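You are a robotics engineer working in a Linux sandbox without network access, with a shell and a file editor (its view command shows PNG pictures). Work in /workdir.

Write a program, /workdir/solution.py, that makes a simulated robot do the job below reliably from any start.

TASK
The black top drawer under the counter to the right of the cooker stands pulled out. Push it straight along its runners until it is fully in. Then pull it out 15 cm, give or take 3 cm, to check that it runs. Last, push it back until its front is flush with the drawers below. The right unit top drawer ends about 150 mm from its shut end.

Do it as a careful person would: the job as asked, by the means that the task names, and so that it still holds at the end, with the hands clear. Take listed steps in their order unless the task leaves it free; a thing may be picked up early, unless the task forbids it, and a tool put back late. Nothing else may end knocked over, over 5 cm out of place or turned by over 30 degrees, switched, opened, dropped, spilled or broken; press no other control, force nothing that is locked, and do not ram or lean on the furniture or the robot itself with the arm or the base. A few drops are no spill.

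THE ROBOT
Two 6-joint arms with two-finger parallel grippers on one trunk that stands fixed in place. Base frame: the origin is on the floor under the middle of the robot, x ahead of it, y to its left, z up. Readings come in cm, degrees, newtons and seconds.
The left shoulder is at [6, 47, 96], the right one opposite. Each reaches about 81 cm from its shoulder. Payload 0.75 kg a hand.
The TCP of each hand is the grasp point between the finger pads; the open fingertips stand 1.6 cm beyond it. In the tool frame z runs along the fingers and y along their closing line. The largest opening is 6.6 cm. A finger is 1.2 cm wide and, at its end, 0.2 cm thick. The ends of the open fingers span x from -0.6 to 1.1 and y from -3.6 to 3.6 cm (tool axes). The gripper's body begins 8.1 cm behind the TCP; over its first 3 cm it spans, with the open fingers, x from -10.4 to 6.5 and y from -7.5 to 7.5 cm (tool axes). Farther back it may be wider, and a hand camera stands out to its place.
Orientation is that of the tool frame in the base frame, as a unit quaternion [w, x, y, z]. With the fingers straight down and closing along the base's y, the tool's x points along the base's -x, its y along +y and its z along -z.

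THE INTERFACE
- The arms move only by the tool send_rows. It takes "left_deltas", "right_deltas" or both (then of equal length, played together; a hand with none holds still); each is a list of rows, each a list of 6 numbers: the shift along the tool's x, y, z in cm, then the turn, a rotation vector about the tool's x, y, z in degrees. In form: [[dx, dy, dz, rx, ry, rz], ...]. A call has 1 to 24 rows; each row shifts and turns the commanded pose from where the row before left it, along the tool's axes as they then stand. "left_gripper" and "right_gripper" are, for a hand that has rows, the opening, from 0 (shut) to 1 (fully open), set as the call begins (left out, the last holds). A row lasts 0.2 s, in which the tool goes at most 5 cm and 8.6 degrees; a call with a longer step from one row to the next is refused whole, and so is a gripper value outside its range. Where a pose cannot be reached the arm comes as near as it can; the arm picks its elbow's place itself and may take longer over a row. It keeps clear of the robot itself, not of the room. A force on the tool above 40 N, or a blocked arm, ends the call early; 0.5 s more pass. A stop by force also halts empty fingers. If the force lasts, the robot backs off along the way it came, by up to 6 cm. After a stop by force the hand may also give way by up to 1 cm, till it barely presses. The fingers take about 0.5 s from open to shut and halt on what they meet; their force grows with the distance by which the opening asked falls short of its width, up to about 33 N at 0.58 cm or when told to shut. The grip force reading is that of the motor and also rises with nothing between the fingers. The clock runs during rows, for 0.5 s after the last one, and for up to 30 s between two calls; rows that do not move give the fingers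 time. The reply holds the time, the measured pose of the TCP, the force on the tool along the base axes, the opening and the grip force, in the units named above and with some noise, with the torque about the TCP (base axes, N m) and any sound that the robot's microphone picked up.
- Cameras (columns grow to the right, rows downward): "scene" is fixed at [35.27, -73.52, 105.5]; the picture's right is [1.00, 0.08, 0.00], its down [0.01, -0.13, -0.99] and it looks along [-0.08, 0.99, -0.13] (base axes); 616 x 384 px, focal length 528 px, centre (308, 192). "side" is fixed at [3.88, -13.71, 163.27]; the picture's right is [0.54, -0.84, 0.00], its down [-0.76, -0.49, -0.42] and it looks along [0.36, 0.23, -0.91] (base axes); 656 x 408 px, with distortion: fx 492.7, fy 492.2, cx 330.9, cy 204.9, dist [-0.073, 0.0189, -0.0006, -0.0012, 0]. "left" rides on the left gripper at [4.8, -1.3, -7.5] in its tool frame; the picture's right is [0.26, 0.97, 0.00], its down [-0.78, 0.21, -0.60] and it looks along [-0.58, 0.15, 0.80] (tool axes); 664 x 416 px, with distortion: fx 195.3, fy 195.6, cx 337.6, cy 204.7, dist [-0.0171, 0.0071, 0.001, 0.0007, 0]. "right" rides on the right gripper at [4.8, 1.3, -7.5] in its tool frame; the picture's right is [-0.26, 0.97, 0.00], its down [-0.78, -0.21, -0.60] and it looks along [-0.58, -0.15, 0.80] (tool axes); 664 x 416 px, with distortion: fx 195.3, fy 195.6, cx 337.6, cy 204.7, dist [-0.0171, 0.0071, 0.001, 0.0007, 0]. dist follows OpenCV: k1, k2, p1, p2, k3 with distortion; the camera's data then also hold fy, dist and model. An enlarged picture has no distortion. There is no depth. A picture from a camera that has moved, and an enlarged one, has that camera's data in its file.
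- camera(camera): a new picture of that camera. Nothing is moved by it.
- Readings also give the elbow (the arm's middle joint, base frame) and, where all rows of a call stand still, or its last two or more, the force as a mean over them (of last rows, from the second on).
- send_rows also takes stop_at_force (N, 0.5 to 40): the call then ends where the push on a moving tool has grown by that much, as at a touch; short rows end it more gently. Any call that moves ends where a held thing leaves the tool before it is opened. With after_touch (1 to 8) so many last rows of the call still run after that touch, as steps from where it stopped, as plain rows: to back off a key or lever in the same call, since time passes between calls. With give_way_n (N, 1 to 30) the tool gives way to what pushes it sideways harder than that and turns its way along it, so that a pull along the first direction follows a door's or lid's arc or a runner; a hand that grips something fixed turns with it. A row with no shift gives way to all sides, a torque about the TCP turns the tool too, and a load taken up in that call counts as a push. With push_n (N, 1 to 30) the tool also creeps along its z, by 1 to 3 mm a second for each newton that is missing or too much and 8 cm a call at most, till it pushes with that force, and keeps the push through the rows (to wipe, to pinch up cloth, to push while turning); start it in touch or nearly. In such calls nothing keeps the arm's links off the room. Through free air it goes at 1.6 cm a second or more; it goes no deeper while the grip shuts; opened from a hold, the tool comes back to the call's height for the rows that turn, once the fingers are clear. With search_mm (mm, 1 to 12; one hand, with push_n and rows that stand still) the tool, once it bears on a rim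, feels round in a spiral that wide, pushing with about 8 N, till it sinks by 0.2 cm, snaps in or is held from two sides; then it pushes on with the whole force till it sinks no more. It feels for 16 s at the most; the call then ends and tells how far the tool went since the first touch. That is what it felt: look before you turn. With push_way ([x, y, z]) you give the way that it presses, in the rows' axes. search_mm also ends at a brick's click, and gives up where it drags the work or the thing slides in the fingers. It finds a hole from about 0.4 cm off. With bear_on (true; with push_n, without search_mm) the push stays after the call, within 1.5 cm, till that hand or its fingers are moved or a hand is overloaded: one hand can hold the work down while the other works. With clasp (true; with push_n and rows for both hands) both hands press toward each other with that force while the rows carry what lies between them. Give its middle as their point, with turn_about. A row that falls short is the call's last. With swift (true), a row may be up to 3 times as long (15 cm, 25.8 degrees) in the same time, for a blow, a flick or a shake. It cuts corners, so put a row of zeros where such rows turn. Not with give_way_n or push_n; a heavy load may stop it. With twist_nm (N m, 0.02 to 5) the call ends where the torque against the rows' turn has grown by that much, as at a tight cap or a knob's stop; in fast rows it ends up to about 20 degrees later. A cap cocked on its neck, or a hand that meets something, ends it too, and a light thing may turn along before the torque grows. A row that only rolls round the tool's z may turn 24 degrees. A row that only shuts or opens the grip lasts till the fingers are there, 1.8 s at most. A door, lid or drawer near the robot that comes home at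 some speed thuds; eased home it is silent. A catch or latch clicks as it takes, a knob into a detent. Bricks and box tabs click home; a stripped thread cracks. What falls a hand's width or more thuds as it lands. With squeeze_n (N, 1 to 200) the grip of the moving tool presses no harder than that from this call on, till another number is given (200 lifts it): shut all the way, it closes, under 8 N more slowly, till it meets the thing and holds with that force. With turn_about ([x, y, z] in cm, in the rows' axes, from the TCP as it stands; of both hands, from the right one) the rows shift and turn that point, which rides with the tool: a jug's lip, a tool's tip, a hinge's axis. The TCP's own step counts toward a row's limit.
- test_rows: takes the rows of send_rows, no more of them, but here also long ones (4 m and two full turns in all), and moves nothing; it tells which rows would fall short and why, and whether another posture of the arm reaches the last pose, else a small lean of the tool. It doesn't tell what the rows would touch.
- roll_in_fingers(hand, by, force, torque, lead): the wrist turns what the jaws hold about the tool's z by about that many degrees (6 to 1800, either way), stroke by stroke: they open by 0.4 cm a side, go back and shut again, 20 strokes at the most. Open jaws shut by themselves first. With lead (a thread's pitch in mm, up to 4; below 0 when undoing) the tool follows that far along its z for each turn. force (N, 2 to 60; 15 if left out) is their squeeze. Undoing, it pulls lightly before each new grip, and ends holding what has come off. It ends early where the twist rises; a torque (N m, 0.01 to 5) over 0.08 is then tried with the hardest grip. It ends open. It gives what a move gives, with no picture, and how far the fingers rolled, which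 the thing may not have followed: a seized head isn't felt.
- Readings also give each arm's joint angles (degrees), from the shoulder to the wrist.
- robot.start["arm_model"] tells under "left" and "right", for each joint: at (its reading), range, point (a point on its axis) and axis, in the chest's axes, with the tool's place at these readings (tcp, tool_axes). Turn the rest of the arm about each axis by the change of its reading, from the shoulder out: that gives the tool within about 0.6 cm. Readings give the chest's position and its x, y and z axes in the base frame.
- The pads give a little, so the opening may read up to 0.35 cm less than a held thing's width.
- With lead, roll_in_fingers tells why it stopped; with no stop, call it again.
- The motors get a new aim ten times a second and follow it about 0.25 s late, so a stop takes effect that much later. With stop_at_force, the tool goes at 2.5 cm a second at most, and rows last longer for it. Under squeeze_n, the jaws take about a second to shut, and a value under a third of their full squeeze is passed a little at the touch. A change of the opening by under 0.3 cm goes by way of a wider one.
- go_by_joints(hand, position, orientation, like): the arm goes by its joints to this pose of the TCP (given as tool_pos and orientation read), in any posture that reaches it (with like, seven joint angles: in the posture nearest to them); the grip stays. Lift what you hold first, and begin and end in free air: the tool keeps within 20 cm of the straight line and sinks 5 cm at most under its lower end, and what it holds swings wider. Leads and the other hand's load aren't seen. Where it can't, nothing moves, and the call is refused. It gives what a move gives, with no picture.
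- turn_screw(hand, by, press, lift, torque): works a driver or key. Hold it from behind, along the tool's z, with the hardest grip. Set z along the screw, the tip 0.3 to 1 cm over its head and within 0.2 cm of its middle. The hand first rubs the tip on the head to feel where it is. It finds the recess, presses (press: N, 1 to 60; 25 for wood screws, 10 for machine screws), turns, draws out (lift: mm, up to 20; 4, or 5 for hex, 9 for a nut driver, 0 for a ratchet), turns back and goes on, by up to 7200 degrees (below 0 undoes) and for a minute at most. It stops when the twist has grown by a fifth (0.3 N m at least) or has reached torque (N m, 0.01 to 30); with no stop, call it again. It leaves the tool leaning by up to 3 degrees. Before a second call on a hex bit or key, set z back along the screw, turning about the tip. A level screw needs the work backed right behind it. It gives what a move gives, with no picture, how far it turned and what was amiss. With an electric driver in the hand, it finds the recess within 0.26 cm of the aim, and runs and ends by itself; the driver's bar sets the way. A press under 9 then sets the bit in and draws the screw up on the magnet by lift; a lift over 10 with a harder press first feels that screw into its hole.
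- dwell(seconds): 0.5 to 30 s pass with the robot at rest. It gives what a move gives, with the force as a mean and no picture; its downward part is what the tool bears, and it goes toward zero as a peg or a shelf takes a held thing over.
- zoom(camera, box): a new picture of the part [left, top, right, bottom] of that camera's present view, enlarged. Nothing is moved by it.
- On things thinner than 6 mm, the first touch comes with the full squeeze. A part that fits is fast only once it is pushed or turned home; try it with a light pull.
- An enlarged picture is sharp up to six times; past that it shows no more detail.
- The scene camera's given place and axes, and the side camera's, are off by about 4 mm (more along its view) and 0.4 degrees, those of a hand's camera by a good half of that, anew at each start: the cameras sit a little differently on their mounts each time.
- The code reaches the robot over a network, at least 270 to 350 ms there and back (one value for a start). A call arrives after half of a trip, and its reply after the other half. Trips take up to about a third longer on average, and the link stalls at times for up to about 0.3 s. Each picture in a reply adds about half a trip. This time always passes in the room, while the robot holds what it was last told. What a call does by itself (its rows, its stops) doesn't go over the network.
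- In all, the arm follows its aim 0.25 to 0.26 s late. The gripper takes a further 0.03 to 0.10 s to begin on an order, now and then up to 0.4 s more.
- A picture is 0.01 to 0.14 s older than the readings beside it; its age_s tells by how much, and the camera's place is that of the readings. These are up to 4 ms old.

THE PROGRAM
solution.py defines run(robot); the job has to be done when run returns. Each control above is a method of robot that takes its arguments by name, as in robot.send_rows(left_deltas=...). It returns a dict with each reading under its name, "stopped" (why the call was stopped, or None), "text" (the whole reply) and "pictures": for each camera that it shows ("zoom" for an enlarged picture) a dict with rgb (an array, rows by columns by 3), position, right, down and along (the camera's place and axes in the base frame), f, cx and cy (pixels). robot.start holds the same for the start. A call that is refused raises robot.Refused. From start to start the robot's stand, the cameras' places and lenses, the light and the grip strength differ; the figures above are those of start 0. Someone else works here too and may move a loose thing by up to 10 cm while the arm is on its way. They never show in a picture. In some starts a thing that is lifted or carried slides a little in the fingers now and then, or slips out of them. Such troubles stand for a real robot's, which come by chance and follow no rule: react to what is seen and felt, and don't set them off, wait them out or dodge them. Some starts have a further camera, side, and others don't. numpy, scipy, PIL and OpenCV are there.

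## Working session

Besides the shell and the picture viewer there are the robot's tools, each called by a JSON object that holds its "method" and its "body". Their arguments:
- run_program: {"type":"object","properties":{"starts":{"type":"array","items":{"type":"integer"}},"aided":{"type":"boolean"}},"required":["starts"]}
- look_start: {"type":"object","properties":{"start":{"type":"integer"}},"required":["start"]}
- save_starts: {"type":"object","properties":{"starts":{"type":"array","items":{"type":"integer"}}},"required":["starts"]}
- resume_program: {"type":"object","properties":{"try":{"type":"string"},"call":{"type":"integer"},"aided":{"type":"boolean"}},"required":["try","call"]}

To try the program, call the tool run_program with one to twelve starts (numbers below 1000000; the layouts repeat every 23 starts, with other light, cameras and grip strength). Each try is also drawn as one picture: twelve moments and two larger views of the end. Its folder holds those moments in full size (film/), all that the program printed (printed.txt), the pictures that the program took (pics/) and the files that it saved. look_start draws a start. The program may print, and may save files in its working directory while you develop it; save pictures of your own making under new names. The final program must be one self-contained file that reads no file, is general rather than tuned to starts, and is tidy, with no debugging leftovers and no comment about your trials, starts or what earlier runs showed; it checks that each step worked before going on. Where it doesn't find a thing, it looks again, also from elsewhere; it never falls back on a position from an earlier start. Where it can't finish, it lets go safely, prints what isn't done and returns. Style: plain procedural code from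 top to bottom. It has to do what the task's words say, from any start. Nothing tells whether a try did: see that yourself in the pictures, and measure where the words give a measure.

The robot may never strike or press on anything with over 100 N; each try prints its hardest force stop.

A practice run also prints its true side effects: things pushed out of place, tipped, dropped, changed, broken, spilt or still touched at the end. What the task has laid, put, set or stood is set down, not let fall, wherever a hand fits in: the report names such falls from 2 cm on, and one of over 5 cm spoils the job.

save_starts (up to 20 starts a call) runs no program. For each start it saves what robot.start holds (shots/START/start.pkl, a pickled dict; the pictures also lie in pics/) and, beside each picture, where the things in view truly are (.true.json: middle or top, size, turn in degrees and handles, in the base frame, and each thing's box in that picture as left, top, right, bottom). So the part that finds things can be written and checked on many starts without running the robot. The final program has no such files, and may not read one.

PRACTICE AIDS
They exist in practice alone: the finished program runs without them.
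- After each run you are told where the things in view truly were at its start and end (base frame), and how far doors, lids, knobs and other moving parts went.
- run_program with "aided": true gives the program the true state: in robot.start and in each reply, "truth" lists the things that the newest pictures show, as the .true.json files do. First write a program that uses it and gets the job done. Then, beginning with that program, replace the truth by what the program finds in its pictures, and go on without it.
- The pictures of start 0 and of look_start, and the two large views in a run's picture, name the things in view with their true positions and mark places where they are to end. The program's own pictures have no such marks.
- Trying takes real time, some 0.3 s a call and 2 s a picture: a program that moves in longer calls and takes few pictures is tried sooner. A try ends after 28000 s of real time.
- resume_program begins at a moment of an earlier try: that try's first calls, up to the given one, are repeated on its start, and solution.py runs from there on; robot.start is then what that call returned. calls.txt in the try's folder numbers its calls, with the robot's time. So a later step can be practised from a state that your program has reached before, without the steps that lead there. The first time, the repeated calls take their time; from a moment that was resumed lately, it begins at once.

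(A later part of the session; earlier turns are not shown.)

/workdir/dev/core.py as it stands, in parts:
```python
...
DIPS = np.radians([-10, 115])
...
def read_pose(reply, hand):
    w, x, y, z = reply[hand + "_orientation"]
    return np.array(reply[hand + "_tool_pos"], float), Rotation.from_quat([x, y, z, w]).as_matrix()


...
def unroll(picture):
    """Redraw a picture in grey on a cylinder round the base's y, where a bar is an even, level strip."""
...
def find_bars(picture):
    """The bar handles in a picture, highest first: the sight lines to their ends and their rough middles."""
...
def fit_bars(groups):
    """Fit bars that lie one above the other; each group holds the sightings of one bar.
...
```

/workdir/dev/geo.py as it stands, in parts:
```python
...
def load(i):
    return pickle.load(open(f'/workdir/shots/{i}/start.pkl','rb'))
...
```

```bash
cd /workdir; cat dev/core.py; awk 'length>120{print "LONG "FNR": "length}' dev/core.py; cat dev/core.py dev/wrap.py dev/faults.py > solution.py; python -c "import solution"
```

```text
"""Push the top drawer fully in, pull it out 15 cm, and push it back flush.

The drawer is found by its steel bar handle, with the hand cameras. Shut fingertips push on the
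front just above the bar; the pull is made with the bar in the grip. Lengths are in cm.
An arm is a dict: its hand's name, its commanded pose and the last reply. A bar's pose is its
middle and its heading, the angle from the base's x to the way in which the drawer shuts.
"""
from itertools import combinations

import cv2
import numpy as np
from scipy.optimize import least_squares
from scipy.spatial.transform import Rotation

SIDE = {"left": 1, "right": -1}

# The job.
PULL = 15.0
PULL_TOLERANCE = 2.0
FLUSH_TOLERANCE = 0.5
TRIES = 4

# The handle, and the heights at which that of a drawer under a counter may be.
BAR_LENGTH = 18.0
BAR_RADIUS = 0.6
BAR_STANDOFF = 3.5
BAR_HEIGHTS = (72, 90)

# The hand. Tilts are the fingers' angle from straight down toward the drawer, in degrees.
FINGERTIP = 1.6
GREATEST_LAG = 3.5
SLANT = 12
GRIP_TILT = 55
GRIP_OPENING = 0.65
HELD_GAPS = (0.3, 1.8)
PUSH_HEIGHT = 2.5
PUSH_SPEED = 0.4
PUSH_FORCE = 24.0
LONGEST_STROKE = 45.0

# Views: x, sideways, z and tilt for the survey; distance and sideways shift from a bar for the
# rest. The lowest height for a view, against its x, keeps the hand over the robot's own table.
SURVEY_VIEWS = [(15, 15, 97, 36), (15, 24, 103, 30), (12, 20, 100, 40), (18, 22, 98, 42), (10, 14, 104, 34)]
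FAR_VIEWS = [(20, 10), (17, 17), (24, 13), (19, 19), (22, 7), (26, 18)]
NEAR_VIEWS = [(11, 11), (7, 10), (14, 14), (9, 12)]
LOWEST_VIEW = ([28, 34], [89.5, 70])

# Unrolled pictures: pixels per radian, sideways reach per unit of range, dips below level.
SCALE = 260.0
SPAN = 2.2
DIPS = np.radians([-10, 115])


# ---------------------------------------------------------------- moving

def read_pose(reply, hand):
    w, x, y, z = reply[hand + "_orientation"]
    return np.array(reply[hand + "_tool_pos"], float), Rotation.from_quat([x, y, z, w]).as_matrix()


def where(arm):
    return read_pose(arm["reply"], arm["hand"])[0]


def drawer_axes(heading):
    """Columns: the way in along the runners, along the bar to the left, and up."""
    return Rotation.from_euler("z", heading).as_matrix()


def work_attitude(hand, heading, tilt):
    """Fingers tilted toward the drawer and closing across the bar, the wrist on its own side."""
    side, tilt, slant = SIDE[hand], np.radians(tilt), np.radians(SLANT)
    y = side * np.array([np.cos(tilt), 0, np.sin(tilt)])
    z = np.array([np.cos(slant) * np.sin(tilt), -side * np.sin(slant), -np.cos(slant) * np.cos(tilt)])
    return drawer_axes(heading) @ np.column_stack([np.cross(y, z), y, z])


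def survey_attitude(hand, tilt):
    """Fingers tilted forward and a little inward, with the camera's wide side level."""
    turn = Rotation.from_euler("yz", [180 - tilt, -20 * SIDE[hand]], degrees=True)
    return turn.as_matrix()


def send(robot, arm, rows, options):
    """Play rows. False if they were stopped or fell short; the commanded pose is then where the hand is."""
    hand = arm["hand"]
    arm["reply"] = reply = robot.send_rows(**{hand + "_deltas": rows}, **options)
    if reply["stopped"] or "out of reach" in reply["text"]:
        arm["aim"] = read_pose(reply, hand)
        return False
    return True


def move(robot, arm, position, attitude=None, speed=15.0, opening=None, stop=None):
    """Go straight to a pose at a speed in cm/s. False if the hand didn't get there."""
    hand = arm["hand"]
    start, start_attitude = arm["aim"]
    position = np.array(position, float)
    attitude = start_attitude if attitude is None else attitude
    turn = Rotation.from_matrix(start_attitude.T @ attitude).as_rotvec()
    way, angle = np.linalg.norm(position - start), np.degrees(np.linalg.norm(turn))
    count = int(np.ceil(max(way / (0.2 * speed), angle / 7, 1)))
    rows = []
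    for k in range(count):
        axes = start_attitude @ Rotation.from_rotvec(turn * k / count).as_matrix()
        rows.append((np.r_[axes.T @ (position - start), np.degrees(turn)] / count).tolist())
    options = {}
    if opening is not None:
        options[hand + "_gripper"] = opening
    if stop is not None:
        options["stop_at_force"] = float(stop)
    for k in range(0, count, 24):
        if not send(robot, arm, rows[k:k + 24], options):
            return False
    arrived = np.linalg.norm(where(arm) - position) < GREATEST_LAG
    arm["aim"] = (position, attitude) if arrived else read_pose(arm["reply"], hand)
    return arrived


def set_fingers(robot, arm, opening):
    """Set the opening and wait for the fingers."""
    send(robot, arm, [[0.0] * 6] * 5, {arm["hand"] + "_gripper": opening})


def back_off(robot, arm):
    """Draw the hand back along its fingers, clear of what they touched."""
    position, attitude = arm["aim"]
    move(robot, arm, position - 5 * attitude[:, 2], speed=6)


def rise(robot, arm, height):
    """Lift the hand straight up to a height, unless it is about that high already."""
    x, y, z = arm["aim"][0]
    if z < height - 2:
        move(robot, arm, [x, y, height])


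def park(robot, arm):
    """Bring the hand up and aside, over the robot's own table."""
    rise(robot, arm, 98)
    move(robot, arm, [20, 34 * SIDE[arm["hand"]], 110], survey_attitude(arm["hand"], 10), opening=1.0)


# ---------------------------------------------------------------- seeing

def sight(column, row):
    """The line of sight of a pixel of an unrolled picture, in the base frame."""
    dip = DIPS[0] + np.asarray(row) / SCALE
    return np.stack([np.cos(dip), SPAN - np.asarray(column) / SCALE, -np.sin(dip)], -1)


def unroll(picture):
    """Redraw a picture in grey on a cylinder round the base's y, where a bar is an even, level strip."""
    column, row = np.meshgrid(np.arange(2 * SPAN * SCALE), np.arange((DIPS[1] - DIPS[0]) * SCALE))
    ray = sight(column, row) @ np.array([picture["right"], picture["down"], picture["along"]]).T
    depth = np.maximum(ray[..., 2], 0.2)
    a, b = ray[..., 0] / depth, ray[..., 1] / depth
    k1, k2, p1, p2, k3 = picture.get("dist", np.zeros(5))
    rr = a * a + b * b
    gain = 1 + rr * (k1 + rr * (k2 + rr * k3))
    x = picture["cx"] + picture["f"] * (a * gain + 2 * p1 * a * b + p2 * (rr + 2 * a * a))
    y = picture["cy"] + picture.get("fy", picture["f"]) * (b * gain + p1 * (rr + 2 * b * b) + 2 * p2 * a * b)
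    grey = np.asarray(picture["rgb"], np.float32).mean(2)
    seen = (ray[..., 2] > 0.2) & (rr < 5) & (x > 1) & (y > 1) & (x < grey.shape[1] - 2) & (y < grey.shape[0] - 2)
    flat = cv2.remap(grey, x.astype(np.float32), y.astype(np.float32), cv2.INTER_LINEAR,
                     borderMode=cv2.BORDER_REPLICATE)
    return cv2.GaussianBlur(flat, (0, 0), 0.7), seen


def measure_strip(flat, seen, blob, left, top):
    """The columns and rows of a blob's two ends, if it is a whole, straight bar on a dark ground."""
    height, width = blob.shape
    upper, lower = blob.argmax(0), height - 1 - blob[::-1].argmax(0)
    thickness = np.median(lower - upper + 1)
    even = np.abs(lower - upper + 1 - thickness) <= max(1.5, 0.2 * thickness)
    if even.mean() < 0.6 or not 9 < width / thickness < 26:
        return None
    columns, rows = left + np.flatnonzero(even), top + (upper + lower)[even] / 2
    line = np.polyfit(columns, rows, 1)
    if abs(line[0]) > 0.25 or np.std(rows - np.polyval(line, columns)) > 0.6 + 0.08 * thickness:
        return None

    margin = 6 + width // 12
    columns = np.arange(left - margin, left + width + margin)

    def profile(image, offsets):
        rows = np.polyval(line, columns) + np.asarray(offsets)[:, None]
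        maps = np.broadcast_to(columns, rows.shape).astype(np.float32), rows.astype(np.float32)
        return cv2.remap(image.astype(np.float32), *maps, cv2.INTER_LINEAR).mean(0)

    core = profile(flat, np.linspace(-0.3, 0.3, 5) * thickness)
    bright = np.median(core[margin:-margin])
    above = profile(flat, -3 - thickness * np.array([0.7, 1.3, 2.0]))
    below = profile(flat, 3 + thickness * np.array([0.6, 0.9]))
    beyond = max(core[:margin - 4].mean(), core[4 - margin:].mean())
    if profile(seen, [0.0])[margin - 5:5 - margin].min() < 1:
        return None
    if max(np.percentile(above, 85), np.percentile(below, 65), beyond) > 0.55 * bright:
        return None

    ends = []
    for order in (slice(None), slice(None, None, -1)):
        values, places = core[order], columns[order]
        half = (np.median(values[:margin - 4]) + np.median(values[margin + 3:margin + 4 + width // 10])) / 2
        k = 1 + np.argmax(values[1:] > half)
        ends.append(np.interp(half, values[k - 1:k + 1], places[k - 1:k + 1]))
    if ends[1] - ends[0] < 0.8 * width:
        return None
    return np.array(ends), np.polyval(line, ends)


def find_bars(picture):
    """The bar handles in a picture, highest first: the sight lines to their ends and their rough middles."""
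    flat, seen = unroll(picture)
    ground = cv2.morphologyEx(np.where(seen, flat, 255).astype(np.float32), cv2.MORPH_OPEN, np.ones((41, 1)))
    ground = cv2.blur(ground, (5, 1))
    camera = np.array(picture["position"], float)
    bars = []
    for rise in (24, 38, 60, 14):
        mask = ((flat - ground > rise) & (ground < 100) & seen).astype(np.uint8)
        mask = cv2.morphologyEx(mask, cv2.MORPH_CLOSE, np.ones((3, 3)))
        count, labels, boxes, _ = cv2.connectedComponentsWithStats(mask)
        for label in range(1, count):
            left, top, width, height, area = boxes[label]
            if width < 45 or area < 2.5 * width:
                continue
            strip = measure_strip(flat, seen, labels[top:top + height, left:left + width] == label, left, top)
            if strip is None:
                continue
            rays = sight(*strip)
            reach = BAR_LENGTH / (rays[0, 1] - rays[1, 1])
            middle = camera + reach * rays.mean(0) + BAR_RADIUS * rays.mean(0) * [1, 0, 1]
            if all(np.linalg.norm(middle - bar["middle"]) > 5 for bar in bars):
                rays /= np.linalg.norm(rays, axis=1)[:, None]
                bars.append({"rays": rays, "middle": middle, "camera": camera})
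    return sorted(bars, key=lambda bar: -bar["middle"][2])


def look(robot, arm):
    """The bars that this hand's camera sees now."""
    picture = robot.camera(camera=arm["hand"])["pictures"][arm["hand"]]
    return [dict(bar, tcp=where(arm)) for bar in find_bars(picture)]


def fit_bars(groups):
    """Fit bars that lie one above the other; each group holds the sightings of one bar.

    The hand is truly turned by some degrees from its readings, so that turn is fitted too.
    Gives the bars' middles, their heading, and the misfit in degrees.
    """
    def middles(values):
        return [np.array([x, values[4], z]) for x, z in values[5:].reshape(-1, 2)]

    def misfits(values):
        turn = Rotation.from_rotvec(values[:3]).as_matrix()
        along = drawer_axes(values[3])[:, 1]
        found = [values[:3] / 15, values[3:4] / 10]
        for middle, group in zip(middles(values), groups):
            for seen in group:
                offset = middle - seen["tcp"] - turn @ (seen["camera"] - seen["tcp"])
                across = offset - along * (offset @ along)
                face = offset - BAR_RADIUS * across / np.linalg.norm(across)
                ends = face + np.outer([0.5, -0.5], along) * BAR_LENGTH
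                found.append((ends / np.linalg.norm(ends, axis=1)[:, None] - seen["rays"] @ turn.T).ravel())
        return np.concatenate(found)

    rough = np.array([group[-1]["middle"] for group in groups])
    fit = least_squares(misfits, np.r_[0, 0, 0, 0, rough[0, 1], rough[:, [0, 2]].ravel()], x_scale="jac")
    return middles(fit.x), fit.x[3], np.degrees(np.sqrt(np.mean(fit.fun[4:] ** 2)))


def survey(robot, arms, x, y, z, tilt):
    """Look ahead with both hands for the highest bar on a black front. Gives its rough middle, or None."""
    for arm in sorted(arms, key=lambda arm: abs(where(arm)[1]), reverse=True):
        hand = arm["hand"]
        move(robot, arm, [x, SIDE[hand] * y, z], survey_attitude(hand, tilt), opening=1.0)
    found = []
    for arm in arms:
        middles = [seen["middle"] for seen in look(robot, arm)]
        found += [bar for bar in middles if 20 < bar[0] < 70 and BAR_HEIGHTS[0] < bar[2] < BAR_HEIGHTS[1]][:1]
    return np.mean(found, 0) if found and np.linalg.norm(found[0] - found[-1]) < 12 else None


def view_from(robot, arm, bar, heading, tilt, distance, shift):
    """Look at a bar between the open fingers, from a distance and shifted toward the arm's side."""
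    hand, dip = arm["hand"], np.radians(85 - tilt)
    position = bar + drawer_axes(heading) @ [-distance * np.cos(dip), SIDE[hand] * shift, distance * np.sin(dip)]
    position[2] = max(position[2], np.interp(position[0], *LOWEST_VIEW))
    rise(robot, arm, position[2])
    move(robot, arm, position, work_attitude(hand, heading, tilt), opening=1.0)
    return look(robot, arm)


def sight_bar(robot, arm, bar, heading, view):
    """The sighting nearest to the expected bar, which may have run some way along the runners; or None."""
    tilt = np.interp(bar[0], [32, 38], [40, GRIP_TILT])
    sightings = view_from(robot, arm, bar, heading, tilt, *view)
    strays = [np.linalg.norm((seen["middle"] - bar) @ drawer_axes(heading) / [24, 9, 7]) for seen in sightings]
    return sightings[np.argmin(strays)] if strays and min(strays) < 1 else None


def locate(robot, arm, bar, heading):
    """Measure a bar from afar and, once two views agree, from near. Gives its middle and heading, or None."""
    sightings = []
    for view in FAR_VIEWS:
        seen = sight_bar(robot, arm, bar, heading, view)
        if seen is not None:
            sightings = sightings[-1:] + [seen]
            (middle,), fitted, misfit = fit_bars([sightings])
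            if len(sightings) == 2 and misfit < 0.6:
                break
    else:
        return None
    for view in NEAR_VIEWS:
        seen = sight_bar(robot, arm, middle, heading, view)
        if seen is not None and fit_bars([sightings + [seen]])[2] < 0.6:
            sightings.append(seen)
            (middle,), fitted, _ = fit_bars([sightings])
        if len(sightings) == 4:
            break
    return (middle, fitted) if len(sightings) > 2 else None


def find_drawer(robot, arms):
    """Find and measure the top drawer's bar. Gives the nearer arm and the bar's pose, or None."""
    for view in SURVEY_VIEWS:
        bar = survey(robot, arms, *view)
        if bar is None:
            continue
        arm, idle = arms if bar[1] > 0 else arms[::-1]
        park(robot, idle)
        found = locate(robot, arm, bar, 0.0)
        if found is not None:
            return (arm, *found)
        park(robot, arm)
    return None


def stands_out(robot, arm, bar, heading):
    """How far the top bar stands out of the line of the two bars below it; None if they aren't all seen."""
    for view in [(24, 26, 13), (32, 28, 15), (20, 28, 17), (28, 24, 9)]:
        column = view_from(robot, arm, bar - [0, 0, 5], heading, *view)
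        column = [seen for seen in column if seen["middle"][2] < bar[2] + 7 and abs(seen["middle"][1] - bar[1]) < 12]
        fits = [fit_bars([[seen] for seen in three]) for three in combinations(column, 3)]
        for (top, second, third), _, misfit in sorted(fits, key=lambda fit: fit[2]):
            if misfit < 0.3 and abs(top[2] - bar[2]) < 5 and second[2] - third[2] > 5:
                in_line = second + (second - third) * (top[2] - second[2]) / (second[2] - third[2])
                return in_line[0] - top[0]
    return None


# ---------------------------------------------------------------- working the drawer

def push_pose(hand, bar, heading, depth, height):
    """The pose with the fingertips this far in from a bar and this far above it.

    The hand is steep near the robot's own table and flat farther on, to pass under the counter's edge.
    """
    tip = bar + drawer_axes(heading) @ [depth, 0, height]
    attitude = work_attitude(hand, heading, np.interp(tip[0], [31, 46], [36, 68]))
    return tip - FINGERTIP * attitude[:, 2], attitude


def push_to_stop(robot, arm, bar, heading):
    """Ease the drawer in with shut fingertips until it resists twice in one place. Gives the stroke, or None."""
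    hand, axes = arm["hand"], drawer_axes(heading)
    if not (move(robot, arm, *push_pose(hand, bar, heading, -4, PUSH_HEIGHT + 4), opening=0.0)
            and move(robot, arm, *push_pose(hand, bar, heading, -1.5, PUSH_HEIGHT + 0.5), speed=6)):
        back_off(robot, arm)
        return None
    height = PUSH_HEIGHT - (where(arm) - arm["aim"][0])[2]
    depth, last_stop = 1.0, -np.inf
    move(robot, arm, *push_pose(hand, bar, heading, depth, height), speed=3, stop=PUSH_FORCE)
    while depth < LONGEST_STROKE:
        # The reading holds the joints' friction, so the stop is set above what it already shows.
        stop = np.clip(PUSH_FORCE + np.dot(arm["reply"][hand + "_force"], axes[:, 0]), 8, PUSH_FORCE)
        depth += 4.5 * PUSH_SPEED
        if not move(robot, arm, *push_pose(hand, bar, heading, depth, height), speed=PUSH_SPEED, stop=stop):
            depth = (where(arm) + FINGERTIP * arm["aim"][1][:, 2] - bar) @ axes[:, 0]
            if depth - last_stop < 0.25:
                break
            last_stop = depth
    move(robot, arm, arm["aim"][0] + axes @ [-9, 0, 2], speed=8)
    return max(depth - BAR_STANDOFF, 0.0)


def push_home(robot, arm, bar, heading):
    """Push the drawer in until its bar is seen in line with those below. Gives the bar's rough middle, or None."""
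    for _ in range(TRIES):
        stroke = push_to_stop(robot, arm, bar, heading)
        if stroke is not None:
            bar = bar + drawer_axes(heading)[:, 0] * stroke
            out = stands_out(robot, arm, bar, heading)
            if out is not None and out < FLUSH_TOLERANCE:
                print(f"Pushed the drawer in to its stop; it is within {abs(out):.1f} cm of the drawers below.")
                return bar
        found = locate(robot, arm, bar, heading)
        if found is None:
            return None
        bar, heading = found
    return None


def holds_bar(arm):
    return HELD_GAPS[0] < arm["reply"][arm["hand"] + "_opening"] < HELD_GAPS[1]


def take_bar(robot, arm, bar, heading):
    """Shut the fingers on the bar's middle. True if it is between them."""
    attitude = work_attitude(arm["hand"], heading, GRIP_TILT)
    goal = bar + 0.3 * attitude[:, 2]
    if not move(robot, arm, goal - 5 * attitude[:, 2], attitude, speed=8, opening=GRIP_OPENING):
        return False
    for short in (2.5, 0):
        lag = arm["aim"][0] - where(arm)
        if not move(robot, arm, goal - short * attitude[:, 2] + lag, speed=2.5, stop=16):
            break
    set_fingers(robot, arm, 0.0)
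    return holds_bar(arm)


def let_go(robot, arm):
    """Ease the arm's strain, open the fingers, and draw them off the bar."""
    move(robot, arm, where(arm), speed=3)
    set_fingers(robot, arm, 0.55)
    back_off(robot, arm)


def slide(robot, arm, heading, distance):
    """Draw the held bar out along the runners by a distance. Gives the hand's travel."""
    outward = -drawer_axes(heading)[:, 0]
    start, travel = where(arm), 0.0
    for _ in range(3):
        free = move(robot, arm, arm["aim"][0] + (distance - travel) * outward, speed=3.5)
        travel = (where(arm) - start) @ outward
        if not free or not holds_bar(arm) or abs(distance - travel) < 0.3:
            break
    return travel


def pull_out(robot, arm, bar, heading):
    """Pull the shut drawer out and let go. Gives the bar's pose and how far out it is seen, or None."""
    found = locate(robot, arm, bar, heading)
    if found is None:
        return None
    shut, heading = found
    bar, out, inward = shut, 0.0, drawer_axes(heading)[:, 0]
    for _ in range(TRIES):
        if take_bar(robot, arm, bar, heading):
            bar = bar - inward * slide(robot, arm, heading, PULL - out)
        let_go(robot, arm)
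        found = locate(robot, arm, bar, heading)
        if found is None:
            return None
        bar = found[0]
        out = (shut - bar) @ inward
        print(f"After the pull, the drawer stands {out:.1f} cm from its shut end.")
        if out > PULL - PULL_TOLERANCE:
            break
    return bar, heading, out


def do_job(robot, arms):
    """The steps in their order. Gives what is left undone, or None."""
    found = find_drawer(robot, arms)
    if found is None:
        return "the drawer's handle was not found, so the drawer was neither shut nor pulled out"
    arm, bar, heading = found

    for _ in range(2):
        bar = push_home(robot, arm, bar, heading)
        if bar is None:
            return "the drawer was not seen fully in, so it was not pulled out and pushed back"
        found = pull_out(robot, arm, bar, heading)
        if found is None:
            return "the handle was lost from sight, so the pull was not measured and the drawer not pushed back"
        bar, heading, out = found
        if abs(out - PULL) < PULL_TOLERANCE:
            break
    else:
        return f"the drawer could not be pulled out by {PULL:.0f} cm, so it was not pushed back"

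    if push_home(robot, arm, bar, heading) is None:
        return "the drawer was not seen flush with the drawers below at the end"
    return None


def run(robot):
    arms = [{"hand": hand, "aim": read_pose(robot.start, hand), "reply": robot.start} for hand in SIDE]
    try:
        undone = do_job(robot, arms)
    except robot.Refused as refusal:
        undone = f"the steps not reported above, since a call was refused ({refusal})"
        for arm in arms:
            let_go(robot, arm)
    for arm in arms:
        park(robot, arm)
    print(f"Not done: {undone}." if undone else "Done: the drawer ran in, out and in again, and is flush.")
```

{"method": "run_program", "body": {"starts": [13], "aided": true}}

```text
start 13: the program ran to its end; ended at 397 s after 172 calls; force stops 1, the hardest at 40 N; side effects: none; picture: runs/013_start13/film.png
truly, at the start (base frame, cm): right unit top drawer middle [51.6, -5.5, 78.8], slid to 25.0 (shut 0.0, open 38.5); whisk middle [42.0, -5.0, 79.2], turned -90.0 degrees; rolling pin middle [60.0, -5.0, 79.3], turned -90.0 degrees; right back burner knob middle [39.6, 42.0, 80.7], turned to 0.0 degrees (shut 0.0, open 180.0); cookbook cover middle [76.5, -23.6, 94.9], turned to -0.0 degrees (shut 0.0, open 185.0); cookbook middle [76.5, -23.4, 93.5], turned -99.0 degrees
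truly, at the end (base frame, cm): right unit top drawer middle [76.6, -5.5, 78.8], slid to -0.0 (shut 0.0, open 38.5); right back burner knob middle [39.6, 42.0, 80.7], turned to 0.0 degrees (shut 0.0, open 180.0); right front burner knob middle [39.6, 51.5, 80.7], turned to 0.0 degrees (shut 0.0, open 180.0)
truly, parts that move: right unit top drawer slides from 0 (shut) to 385 (open) mm: 250 at the start, -0 to 250 on the way, -0 at the end; right back burner knob turns from 0 (shut) to 180 (open) degrees: 0 at the start, 0 to 0 on the way, 0 at the end; cookbook cover turns from 0 (shut) to 185 (open) degrees: -0 at the start, -0 to -0 on the way, -0 at the end; right front burner knob turns from 0 (shut) to 180 (open) degrees: 0 at the start, 0 to 0 on the way, 0 at the end; right unit middle drawer slides from 0 (shut) to 385 (open) mm: 0 at the start, 0 to 0 on the way, 0 at the end
07.9 [37.86 -6.2  79.1 ] err [ 0.05 -0.02  0.  ] F [-1.8, 6.6, 0.0] 0.72 {'speed': 3.0}  ['stops so far: 1, the hardest at 40 N']
  fingers 0.55 3.61 moved [-0.04  0.05 -0.11] at [37.87 -6.17 78.99] [1.1, 8.9, -5.5]
  mv 311.7 [33.85 -7.3  81.87] err [ 0.14 -0.15 -0.69] F [6.0, 12.0, -11.9] 3.61 {'speed': 6.0}  ['stops so far: 1, the hardest at 40 N']
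locate
  look 38 locate right [ 21.84 -16.5   89.24] -> [-2.82 -0.82 -2.73]
     fit [-2.57 -0.73 -2.48] head 0.5 misfit 0.01 now 14.96
  look 39 locate right [ 24.19 -23.5   89.53] -> [-2.81 -0.92 -2.84] [ 10.24  -1.75 -32.41]
     fit [-2.45 -0.59 -2.5 ] head 1.2 misfit 0.04 now 14.96
  look 40 locate right [ 26.96 -17.64  89.97] -> [-3.16 -0.55 -1.89] [  9.93  -0.7  -31.24]
     fit [-2.54  0.14 -0.13] head 3.4 misfit 0.22 now 14.96
     fit [-2.54  0.14 -0.13] head 3.4 misfit 0.22 now 14.96
  look 41 locate right [ 30.26 -15.77  85.55] -> [-2.59 -0.83 -1.87]
     fit [-1.7  -0.25 -1.39] head 2.8 misfit 0.30 now 14.96
     fit [-1.7  -0.25 -1.39] head 2.8 misfit 0.30 now 14.96
After the pull, the drawer stands 16.8 cm from its shut end.
push_to_stop
  mv 324.6 [34.29 -6.11 83.61] err [-0.23 -0.19  0.68] F [-6.2, -12.7, 5.5] 0.0 {'speed': 6.0}  ['stops so far: 1, the hardest at 40 N']
  mv 326.6 [36.69 -6.09 82.32] err [-0.3  -0.1   0.73] F [-5.3, -12.7, 6.6] 0.0 {'speed': 3.0, 'stop': 24.0}  ['stops so far: 1, the hardest at 40 N']
  mv 382.7 [56.25 -5.91 81.91] err [-2.33  0.39  0.87] F [4.2, 4.2, 0.1] 0.0 {'speed': 0.4, 'stop': 8.0} stopped in row 9 (right hand): the force on the tool changed by as much as was asked; the  ['stops so far: 1, the hardest at 40 N']
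     truth {'H': array([53.6, -5.5, 80.9]), 'now': -0.0}
  mv 385.7 [55.72 -5.92 81.91] err [-1.81  0.37  0.83] F [3.8, 2.6, -1.8] 0.0 {'speed': 0.4, 'stop': 24.0} stopped in row 9 (right hand): the force on the tool changed by as much as was asked; the  ['stops so far: 1, the hardest at 40 N']
     truth {'H': array([53.6, -5.5, 80.9]), 'now': -0.0}
  mv 388.1 [44.91 -5.63 84.74] err [ 0.19 -0.23 -1.19] F [8.9, 14.0, -11.9] 0.0 {'speed': 8.0}  ['stops so far: 1, the hardest at 40 N']
stands_out
  look 44 stands_out right [ 39.42 -18.5   96.73] -> [-1.84  0.69  2.83] [ -1.33   1.73 -12.65] [ -0.91   2.56 -24.95]
     fit [-0.87  0.48  1.25] [ -0.57   0.48 -14.46] [ -0.3    0.48 -26.68] head 0.4 misfit 0.01 now -0.0
Pushed the drawer in to its stop; it is within 0.0 cm of the drawers below.
Done: the drawer ran in, out and in again, and is flush.
```

```bash
cd /workdir; cut -c1-215 runs/013_start13/printed.txt | sed -n '14,200p' | awk '!(/fit/ && $0==p){print} {p=$0}' | sed "s/\['stops so far.*//" | head -130
```

```text
     fit [-1.92 -0.02 -0.74] head 0.7 misfit 0.15 now 25.0
push_to_stop
  mv 20.7 [24.26 -5.88 84.43] err [ 0.09 -0.4   0.29] F [-4.5, -14.0, 4.9] 0.0 {'speed': 6.0}  []
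  mv 22.6 [26.76 -5.85 83.64] err [ 0.07 -0.39  0.27] F [-5.4, -13.7, 4.4] 0.0 {'speed': 3.0, 'stop': 24.0}  []
  mv 107.5 [55.03 -5.49 82.96] err [-1.14  0.41  0.22] F [-1.0, 0.4, -0.2] 0.0 {'speed': 0.4, 'stop': 8.0} stopped in row 23 (right hand): the force on the tool changed by as much as was asked; the []
     truth {'H': array([53.6, -5.5, 80.9]), 'now': -0.0}
  mv 110.5 [55.68 -5.48 82.96] err [-1.78  0.43  0.25] F [1.4, 0.0, 1.0] 0.0 {'speed': 0.4, 'stop': 23.0} stopped in row 9 (right hand): the force on the tool changed by as much as was asked; the  []
     truth {'H': array([53.6, -5.5, 80.9]), 'now': -0.0}
  mv 113.0 [44.9  -5.16 85.21] err [ 0.11 -0.16 -1.3 ] F [9.9, 15.4, -11.1] 0.0 {'speed': 8.0}  []
stands_out
  look 8 stands_out right [ 39.37 -18.17  97.42] -> [-1.77  0.8   2.79] [ -1.33   1.82 -12.66] [ -0.87   2.69 -25.01]
     fit [-0.79  0.51  1.2 ] [ -0.53   0.51 -14.52] [ -0.25   0.51 -26.71] head 0.5 misfit 0.02 now -0.0
Pushed the drawer in to its stop; it is within 0.1 cm of the drawers below.
locate
  look 9 locate right [ 34.63 -15.33  91.1 ] -> [-3.28 -0.51 -2.25] [ -4.12  -0.67 -18.34]
     fit [-3.12 -0.45 -2.11] head 0.3 misfit 0.01 now -0.0
  look 10 locate right [ 37.19 -22.37  88.31] -> [-2.78 -1.13 -2.48] [ -4.13  -1.33 -32.25] [ 11.49   9.28 -41.89]
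     fit [-1.05 -0.43 -3.08] head 3.6 misfit 0.21 now -0.0
  look 11 locate right [ 42.92 -17.22  83.95] -> [-2.25 -1.19 -2.19] [  4.78   3.08 -32.75]
     fit [-0.24 -0.68 -2.14] head 2.4 misfit 0.19 now -0.0
  look 12 locate right [ 47.17 -16.47  82.92] -> [  4.28   4.58 -36.91]
  look 13 locate right [ 41.46 -20.34  85.05] -> [-2.33 -1.15 -2.3 ] [ -2.94  -0.82 -34.68]
     fit [-0.25 -0.67 -2.11] head 2.0 misfit 0.18 now -0.0
   FAULT miss
take_bar
  mv 131.6 [46.12 -7.27 83.92] err [-0.04 -0.31  0.73] F [-9.4, -12.9, 5.6] 4.29 {'speed': 8.0, 'opening': 0.7}  []
  mv 133.8 [48.14 -6.38 81.79] err [-0.21 -0.12  0.64] F [-9.8, -11.6, 7.1] 4.29 {'speed': 2.5, 'stop': 16.0}  []
  mv 135.8 [50.3  -5.98 80.48] err [-0.03 -0.2   0.75] F [-11.2, -13.0, 6.6] 4.29 {'speed': 2.5, 'stop': 16.0}  []
  fingers 0.0 0.0 moved [-0.33  0.37 -0.15] at [49.94 -5.81 81.08] [2.5, 2.7, -2.3]
  look 14 held right [49.94 -5.81 81.08] ->
let_go
  mv 138.6 [49.94 -5.81 81.08] err [-0.01 -0.01 -0.01] F [0.7, 2.1, -2.3] 0.0 {'speed': 3.0}  
  fingers 0.55 3.61 moved [-0.02 -0.01 -0.03] at [49.91 -5.83 81.04] [-0.6, -0.4, -0.3]
  mv 142.3 [45.93 -6.99 83.83] err [ 0.01 -0.21 -1.38] F [10.6, 14.2, -9.7] 3.61 {'speed': 6.0}  
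locate
  look 15 locate right [ 36.49 -16.78  88.16] -> [-2.94 -0.8  -2.22] [ -0.54   0.35 -23.15]
     fit [-2.78 -0.75 -2.05] head 0.3 misfit 0.01 now -0.0
  look 16 locate right [ 39.26 -23.63  86.92] -> [-2.39 -1.26 -2.57] [ -2.26  -0.26 -36.42]
     fit [-1.48 -0.21 -3.72] head 3.8 misfit 0.21 now -0.0
  look 17 locate right [ 42.73 -17.31  83.4 ] -> [-2.09 -1.19 -2.22] [  4.62   2.84 -31.86]
     fit [-0.15 -0.67 -2.01] head 1.9 misfit 0.22 now -0.0
  look 18 locate right [ 47.6  -16.5   83.09] -> [  3.64   4.62 -36.65]
  look 19 locate right [ 42.05 -20.5   85.23] -> [-2.36 -1.2  -2.23] [ -3.27  -1.06 -33.86] [ 10.8    9.7  -44.15]
     fit [-0.38 -0.74 -1.97] head 1.3 misfit 0.21 now -0.0
After the pull, the drawer stands 0.1 cm from its shut end.
take_bar
  mv 157.4 [49.49 -7.35 81.57] err [-0.05 -0.42  0.6 ] F [-10.2, -12.1, 5.8] 4.29 {'speed': 8.0, 'opening': 0.7}  
  mv 159.6 [51.52 -6.33 79.56] err [-0.1  -0.02  0.54] F [-12.1, -13.1, 6.8] 4.29 {'speed': 2.5, 'stop': 16.0}  
  mv 161.6 [53.55 -6.15 78.22] err [-0.92  0.42  0.78] F [-2.2, -3.3, 0.5] 4.29 {'speed': 2.5, 'stop': 16.0} stopped in row 5 (right hand): the force on the tool changed by as much as was asked; the  
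     truth {'H': array([53.6, -5.5, 80.9]), 'now': -0.0}
  fingers 0.0 0.72 moved [0.18 0.04 0.44] at [52.81 -5.69 79.44] [-1.3, -3.6, 1.6]
  look 21 held right [52.81 -5.69 79.44] ->
   FAULT long
slide
  mv 172.3 [32.77 -6.41 79.  ] err [0.64 0.31 0.05] F [9.9, 15.5, -0.7] 0.72 {'speed': 3.5}  
  mv 173.3 [32.31 -6.43 79.  ] err [0.57 0.33 0.05] F [9.1, 15.6, -1.7] 0.72 {'speed': 3.5}  
let_go
  mv 174.5 [32.88 -6.1  79.05] err [-0.01 -0.02  0.01] F [-1.3, -2.5, 0.3] 0.72 {'speed': 3.0}  
  fingers 0.55 3.57 moved [-0.05  0.   -0.08] at [32.82 -6.12 78.98] [-3.7, -1.4, -1.7]
  mv 178.2 [28.93 -7.31 81.87] err [ 1.27  0.25 -1.64] F [4.2, 12.4, -12.8] 3.61 {'speed': 6.0}  ["right hand out of reach, approached as far as the arm can: row 4 (row 4: the arm would meet the robot's body; short 
     truth {'H': array([33.6, -5.5, 80.9]), 'now': 19.99}
locate
  look 23 locate right [ 18.8  -17.31  92.92] -> [-4.   -0.04 -1.18] [ 14.07   0.58 -30.37]
     fit [-3.75  0.03 -1.03] head 0.4 misfit 0.01 now 19.99
  look 24 locate right [ 21.05 -24.3   91.2 ] -> [-4.17 -0.54 -0.89] [ 14.07   0.52 -30.19]
     fit [-3.15  0.08 -1.16] head 1.4 misfit 0.03 now 19.99
  look 25 locate right [ 22.99 -17.03  90.72] -> [-3.66 -0.1  -0.59] [ 14.73   1.14 -30.47]
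     fit [-2.  -0.   0.1] head 0.4 misfit 0.11 now 19.99
  look 26 locate right [ 26.66 -16.09  90.57] -> [-3.47 -0.11 -0.14]
     fit [-1.78  0.02  0.39] head 0.4 misfit 0.10 now 19.99
After the pull, the drawer stands 21.5 cm from its shut end.
push_to_stop
  mv 191.8 [29.41 -5.89 85.56] err [-0.3  -0.37  1.32] F [-5.5, -13.3, 4.2] 0.0 {'speed': 6.0}  
  mv 193.8 [31.82 -5.81 83.67] err [-0.2  -0.16  1.45] F [-6.5, -13.1, 5.6] 0.0 {'speed': 3.0, 'stop': 24.0}  
  mv 239.5 [47.57 -5.27 83.06] err [-1.67  0.47  1.39] F [1.7, 1.5, -0.9] 0.0 {'speed': 0.4, 'stop': 10.0} stopped in row 15 (right hand): the force on the tool changed by as much as was asked; the 
     truth {'H': array([45.6, -5.5, 80.9]), 'now': 7.99}
  mv 268.7 [54.91 -5.01 83.06] err [-1.01  0.34  0.64] F [-1.2, -0.3, -2.1] 0.0 {'speed': 0.4, 'stop': 8.1} stopped in row 21 (right hand): the force on the tool changed by as much as was asked; the 
     truth {'H': array([53.6, -5.5, 80.9]), 'now': -0.0}
  mv 271.6 [55.71 -4.99 83.06] err [-1.82  0.43  0.62] F [2.5, 1.6, 0.0] 0.0 {'speed': 0.4, 'stop': 22.8} stopped in row 8 (right hand): the force on the tool changed by as much as was asked; the  
     truth {'H': array([53.6, -5.5, 80.9]), 'now': 0.0}
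  mv 274.1 [44.9  -4.87 85.68] err [ 0.09 -0.15 -1.2 ] F [9.2, 14.4, -11.3] 0.0 {'speed': 8.0}  
stands_out
  look 30 stands_out right [ 39.71 -18.24  98.35] -> [-1.77  0.82  2.92] [ -1.27   1.9  -12.61] [ -0.81   2.77 -24.98]
     fit [-0.72  0.47  1.2 ] [ -0.41   0.47 -14.53] [ -0.11   0.47 -26.81] head 0.5 misfit 0.02 now -0.0
Pushed the drawer in to its stop; it is within 0.1 cm of the drawers below.
locate
  look 31 locate right [ 34.88 -15.29  92.33] -> [-3.39 -0.34 -2.11]
     fit [-3.23 -0.28 -1.98] head 0.3 misfit 0.01 now -0.0
  look 32 locate right [ 37.73 -22.29  89.43] -> [-2.95 -0.98 -2.3 ] [ -4.77  -1.47 -30.87] [  8.61   8.12 -39.21]
     fit [-1.23 -0.38 -3.1 ] head 3.2 misfit 0.20 now -0.0
  look 33 locate right [ 42.91 -17.32  83.92] -> [-2.18 -1.19 -2.18] [  4.56   3.03 -32.35]
     fit [ 0.11 -0.9  -2.07] head 1.1 misfit 0.19 now -0.0
  look 34 locate right [ 47.78 -16.7   83.15] -> [  4.22   5.27 -38.41]
  look 35 locate right [ 42.22 -20.85  85.22] -> [-2.29 -1.15 -2.32] [ -2.79  -0.68 -35.27]
     fit [ 0.14 -0.9  -2.1 ] head 0.5 misfit 0.20 now -0.0
take_bar
  mv 293.1 [49.98 -7.41 81.44] err [ 0.02 -0.39  0.75] F [-10.7, -12.2, 5.8] 4.26 {'speed': 8.0, 'opening': 0.7}  
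  mv 295.3 [51.95 -6.49 79.28] err [-0.1  -0.22  0.86] F [-12.3, -12.1, 8.4] 4.26 {'speed': 2.5, 'stop': 16.0}  
  mv 297.2 [54.08 -6.11 77.77] err [-1.38  0.26  1.31] F [3.1, 3.5, -2.2] 4.26 {'speed': 2.5, 'stop': 16.0} stopped in row 6 (right hand): the force on the tool changed by as much as was asked; the  
     truth {'H': array([53.6, -5.5, 80.9]), 'now': -0.0}
  fingers 0.0 0.72 moved [ 0.13 -0.03  0.35] at [52.83 -5.88 79.43] [2.4, 3.6, -0.2]
  look 37 held right [52.83 -5.88 79.43] ->
slide
  mv 305.4 [37.7  -5.98 79.08] err [ 0.85 -0.19  0.01] F [10.7, 12.4, 0.8] 0.72 {'speed': 3.5}  
  mv 306.6 [36.98 -5.99 79.08] err [ 0.88 -0.21  0.02] F [11.0, 12.3, -0.5] 0.72 {'speed': 3.5}  
let_go
  mv 307.9 [37.86 -6.2  79.1 ] err [ 0.05 -0.02  0.  ] F [-1.8, 6.6, 0.0] 0.72 {'speed': 3.0}  
  fingers 0.55 3.61 moved [-0.04  0.05 -0.11] at [37.87 -6.17 78.99] [1.1, 8.9, -5.5]
  mv 311.7 [33.85 -7.3  81.87] err [ 0.14 -0.15 -0.69] F [6.0, 12.0, -11.9] 3.61 {'speed': 6.0}  
locate
  look 38 locate right [ 21.84 -16.5   89.24] -> [-2.82 -0.82 -2.73]
     fit [-2.57 -0.73 -2.48] head 0.5 misfit 0.01 now 14.96
  look 39 locate right [ 24.19 -23.5   89.53] -> [-2.81 -0.92 -2.84] [ 10.24  -1.75 -32.41]
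     fit [-2.45 -0.59 -2.5 ] head 1.2 misfit 0.04 now 14.96
  look 40 locate right [ 26.96 -17.64  89.97] -> [-3.16 -0.55 -1.89] [  9.93  -0.7  -31.24]
     fit [-2.54  0.14 -0.13] head 3.4 misfit 0.22 now 14.96
  look 41 locate right [ 30.26 -15.77  85.55] -> [-2.59 -0.83 -1.87]
     fit [-1.7  -0.25 -1.39] head 2.8 misfit 0.30 now 14.96
After the pull, the drawer stands 16.8 cm from its shut end.
push_to_stop
  mv 324.6 [34.29 -6.11 83.61] err [-0.23 -0.19  0.68] F [-6.2, -12.7, 5.5] 0.0 {'speed': 6.0}  
  mv 326.6 [36.69 -6.09 82.32] err [-0.3  -0.1   0.73] F [-5.3, -12.7, 6.6] 0.0 {'speed': 3.0, 'stop': 24.0}  
  mv 382.7 [56.25 -5.91 81.91] err [-2.33  0.39  0.87] F [4.2, 4.2, 0.1] 0.0 {'speed': 0.4, 'stop': 8.0} stopped in row 9 (right hand): the force on the tool changed by as much as was asked; the  
     truth {'H': array([53.6, -5.5, 80.9]), 'now': -0.0}
  mv 385.7 [55.72 -5.92 81.91] err [-1.81  0.37  0.83] F [3.8, 2.6, -1.8] 0.0 {'speed': 0.4, 'stop': 24.0} stopped in row 9 (right hand): the force on the tool changed by as much as was asked; the  
     truth {'H': array([53.6, -5.5, 80.9]), 'now': -0.0}
  mv 388.1 [44.91 -5.63 84.74] err [ 0.19 -0.23 -1.19] F [8.9, 14.0, -11.9] 0.0 {'speed': 8.0}  
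stands_out
  look 44 stands_out right [ 39.42 -18.5   96.73] -> [-1.84  0.69  2.83] [ -1.33   1.73 -12.65] [ -0.91   2.56 -24.95]
     fit [-0.87  0.48  1.25] [ -0.57   0.48 -14.46] [ -0.3    0.48 -26.68] head 0.4 misfit 0.01 now -0.0
```

```bash
cd /workdir; cat > dev/tab.py <<'E'
import pickle,sys,glob,numpy as np,re
sys.path.insert(0,'dev'); import core as c
np.set_printoptions(precision=2,suppress=True,linewidth=200)
for d in sorted(glob.glob('runs/0*')):
    if int(d[5:8])<5 or int(d[5:8]) in (6,10,12): continue
    try: log=pickle.load(open(d+'/log.pkl','rb'))
    except Exception: continue
    tips=[];vis=None;held=None;S=[];out=[]
    for tag,cam,r,last in log:
        T=[t for t in r.get('truth',[]) if t['name']=='right unit top drawer']
        if not T: continue
        H=np.array(T[0]['handles'][0]);now=T[0]['now']
        if tag=='zoom':
            h='left' if 'left hand' in (last['stopped'] or '') else 'right'
            p,A=c.read_pose(last,h)
            if now<.05 and last[h+'_opening']<.1: tips.append((p+1.6*A[:,2])[0]-3.5-H[0])
        if tag=='held' and last[cam+'_opening']>.3 and held is None: held=c.read_pose(last,cam)[0]-H;gap=last[cam+'_opening'];hand=cam
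        if tag=='locate' and held is None and now<.5:
            b=[dict(x,tcp=c.read_pose(last,cam)[0]) for x in c.find_bars(r['pictures'][cam]) if np.linalg.norm(x['middle']-H)<7]
            S+=b[:1]
        if tag=='locate' and held is not None and 14<now<16:
            b=[dict(x,tcp=c.read_pose(last,cam)[0]) for x in c.find_bars(r['pictures'][cam]) if np.linalg.norm(x['middle']-H)<7]
            out+=b[:1];H2=H
    if held is None: continue
    (m,),hd,mf=c.fit_bars([S[-4:]]);H0=np.array([53.6,H[1],80.9])
    o=c.fit_bars([out[-4:]])[0][0]-H2 if len(out)>2 else np.nan
    print(d[5:],hand,'touch x %.2f'%(tips[0] if tips else np.nan),'vis',m-H0,'mf %.2f'%mf,'near rough',S[-1]['middle']-H0,'held',held,gap,'vis out',o)
E
python dev/tab.py
```

```text
005_start1 right touch x 1.48 vis [ 1.89 -2.27 -0.12] mf 0.20 near rough [ 4.3  -1.72 -0.5 ] held [ 2.1  -2.14 -0.49] 1.01 vis out [ 2.1  -2.34  0.16]
005_start3 left touch x -1.35 vis [-1.09 -1.   -0.59] mf 0.15 near rough [-1.94 -0.62 -0.02] held [-0.56 -0.97 -0.38] 0.85 vis out [-0.96 -0.86 -0.67]
007_start2 left touch x 0.38 vis [0.71 0.85 0.26] mf 0.09 near rough [1.48 0.69 0.16] held [ 0.83  0.91 -0.13] 0.89 vis out [0.61 0.87 0.42]
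007_start4 right touch x -0.87 vis [-0.27 -0.65 -1.27] mf 0.14 near rough [-0.8  -1.03 -1.2 ] held [ 0.26 -0.53 -1.13] 0.7 vis out [-0.2  -0.97 -1.14]
007_start5 right touch x -1.95 vis [-1.21  1.16 -1.65] mf 0.20 near rough [-3.62  0.88 -1.06] held [-0.33  1.33 -1.01] 0.63 vis out [-1.53  1.37 -1.38]
007_start6 left touch x -0.72 vis [-0.09  0.74 -0.82] mf 0.11 near rough [-0.31  0.98 -0.71] held [ 0.28  0.43 -0.98] 0.75 vis out [-0.08  1.12 -0.71]
007_start8 right touch x -1.56 vis [-1.38  1.37 -0.25] mf 0.15 near rough [-2.52  0.99  0.24] held [-0.56  1.48 -0.08] 0.81 vis out [-1.24  1.32 -0.29]
007_start9 left touch x 0.03 vis [ 0.31 -0.14  0.79] mf 0.05 near rough [ 0.42 -0.28  0.46] held [ 0.49 -0.26  0.22] 0.93 vis out [ 0.19 -0.35  0.85]
008_start10 right touch x -0.28 vis [ 0.28 -1.19 -0.93] mf 0.08 near rough [ 0.87 -1.24 -0.69] held [ 0.73 -0.94 -0.91] 0.83 vis out [ 0.32 -1.71 -0.66]
008_start6 left touch x -0.77 vis [-0.19  0.75 -0.85] mf 0.10 near rough [-0.33  0.96 -0.71] held [ 0.33  0.64 -1.04] 0.75 vis out [-0.02  1.1  -0.74]
008_start8 right touch x -1.58 vis [-1.22  1.34 -0.27] mf 0.13 near rough [-2.35  1.01  0.2 ] held [-0.64  1.54 -0.01] 0.84 vis out [-1.22  1.34 -0.27]
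009_start11 right touch x 0.55 vis [ 0.46 -0.76  0.86] mf 0.13 near rough [ 1.13 -0.43  0.47] held [ 0.72 -0.61  0.41] 1.03 vis out [ 0.45 -0.54  0.86]
009_start13 right touch x -1.75 vis [-0.46 -0.65 -1.99] mf 0.20 near rough [-2.39 -1.15 -2.26] held [-0.54 -0.27 -1.57] 0.68 vis out nan
011_start11 right touch x 0.57 vis [ 0.55 -0.73  0.79] mf 0.11 near rough [ 1.14 -0.43  0.46] held [ 0.76 -0.6   0.39] 0.98 vis out [ 0.46 -0.51  0.91]
011_start12 left touch x -1.11 vis [-1.19 -0.89  0.14] mf 0.04 near rough [-1.66 -0.59  0.76] held [-0.55 -0.91  0.05] 0.87 vis out [-1.18 -0.9  -0.11]
011_start13 right touch x -1.75 vis [-0.51 -0.63 -1.99] mf 0.20 near rough [-2.29 -1.19 -2.33] held [-0.57 -0.22 -1.55] 0.68 vis out nan
013_start13 right touch x -1.77 vis [-0.38 -0.74 -1.97] mf 0.21 near rough [-2.36 -1.2  -2.23] held [-0.69 -0.19 -1.46] 0.72 vis out [-1.7  -0.25 -1.39]
```

```bash
cd /workdir; cat > dev/dbg.py <<'E'
import pickle,sys,glob,numpy as np,cv2
sys.path.insert(0,'dev'); import core as c
from PIL import Image
miss=[];n=0
for d in sorted(glob.glob('runs/0*')):
    if int(d[5:8])<5 or int(d[5:8]) in (6,9,10,12): continue
    try: log=pickle.load(open(d+'/log.pkl','rb'))
    except Exception: continue
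    for i,(tag,cam,r,last) in enumerate(log):
        if tag!='locate': continue
        T=[t for t in r.get('truth',[]) if t['name']=='right unit top drawer']
        if not T: continue
        H=np.array(T[0]['handles'][0]);n+=1
        if not [x for x in c.find_bars(r['pictures'][cam]) if np.linalg.norm(x['middle']-H)<7]:
            print(d,i,np.array(last[cam+'_tool_pos'])-H);miss.append((r['pictures'][cam],H))
print(n,len(miss))
W=Image.new('L',(1800,1200))
for k,(p,H) in enumerate(miss[:9]):
    flat,seen=c.unroll(p);v=H-p['position'];rg=np.hypot(v[0],v[2]);col=(c.SPAN-v[1]/rg)*c.SCALE;row=(np.arctan2(-v[2],v[0])-c.DIPS[0])*c.SCALE
    W.paste(Image.fromarray(np.clip(flat*(0.4+0.6*seen),0,255).astype('uint8')).crop((int(col-300),int(row-200),int(col+300),int(row+200))),(600*(k%3),400*(k//3)))
W.save('dev/v.png')
E
python dev/dbg.py
```

```text
runs/007_start5 12 [-7.4  -8.94  2.63]
runs/007_start6 5 [-5.55 10.97  8.85]
runs/008_start6 5 [-5.5  11.02  8.85]
runs/011_start13 12 [ -6.47 -10.99   2.06]
runs/011_start13 18 [ -6.25 -11.08   2.21]
runs/013_start13 12 [ -6.43 -10.97   2.02]
runs/013_start13 18 [ -6.   -11.     2.19]
runs/013_start13 34 [ -5.82 -11.2    2.25]
246 8
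```

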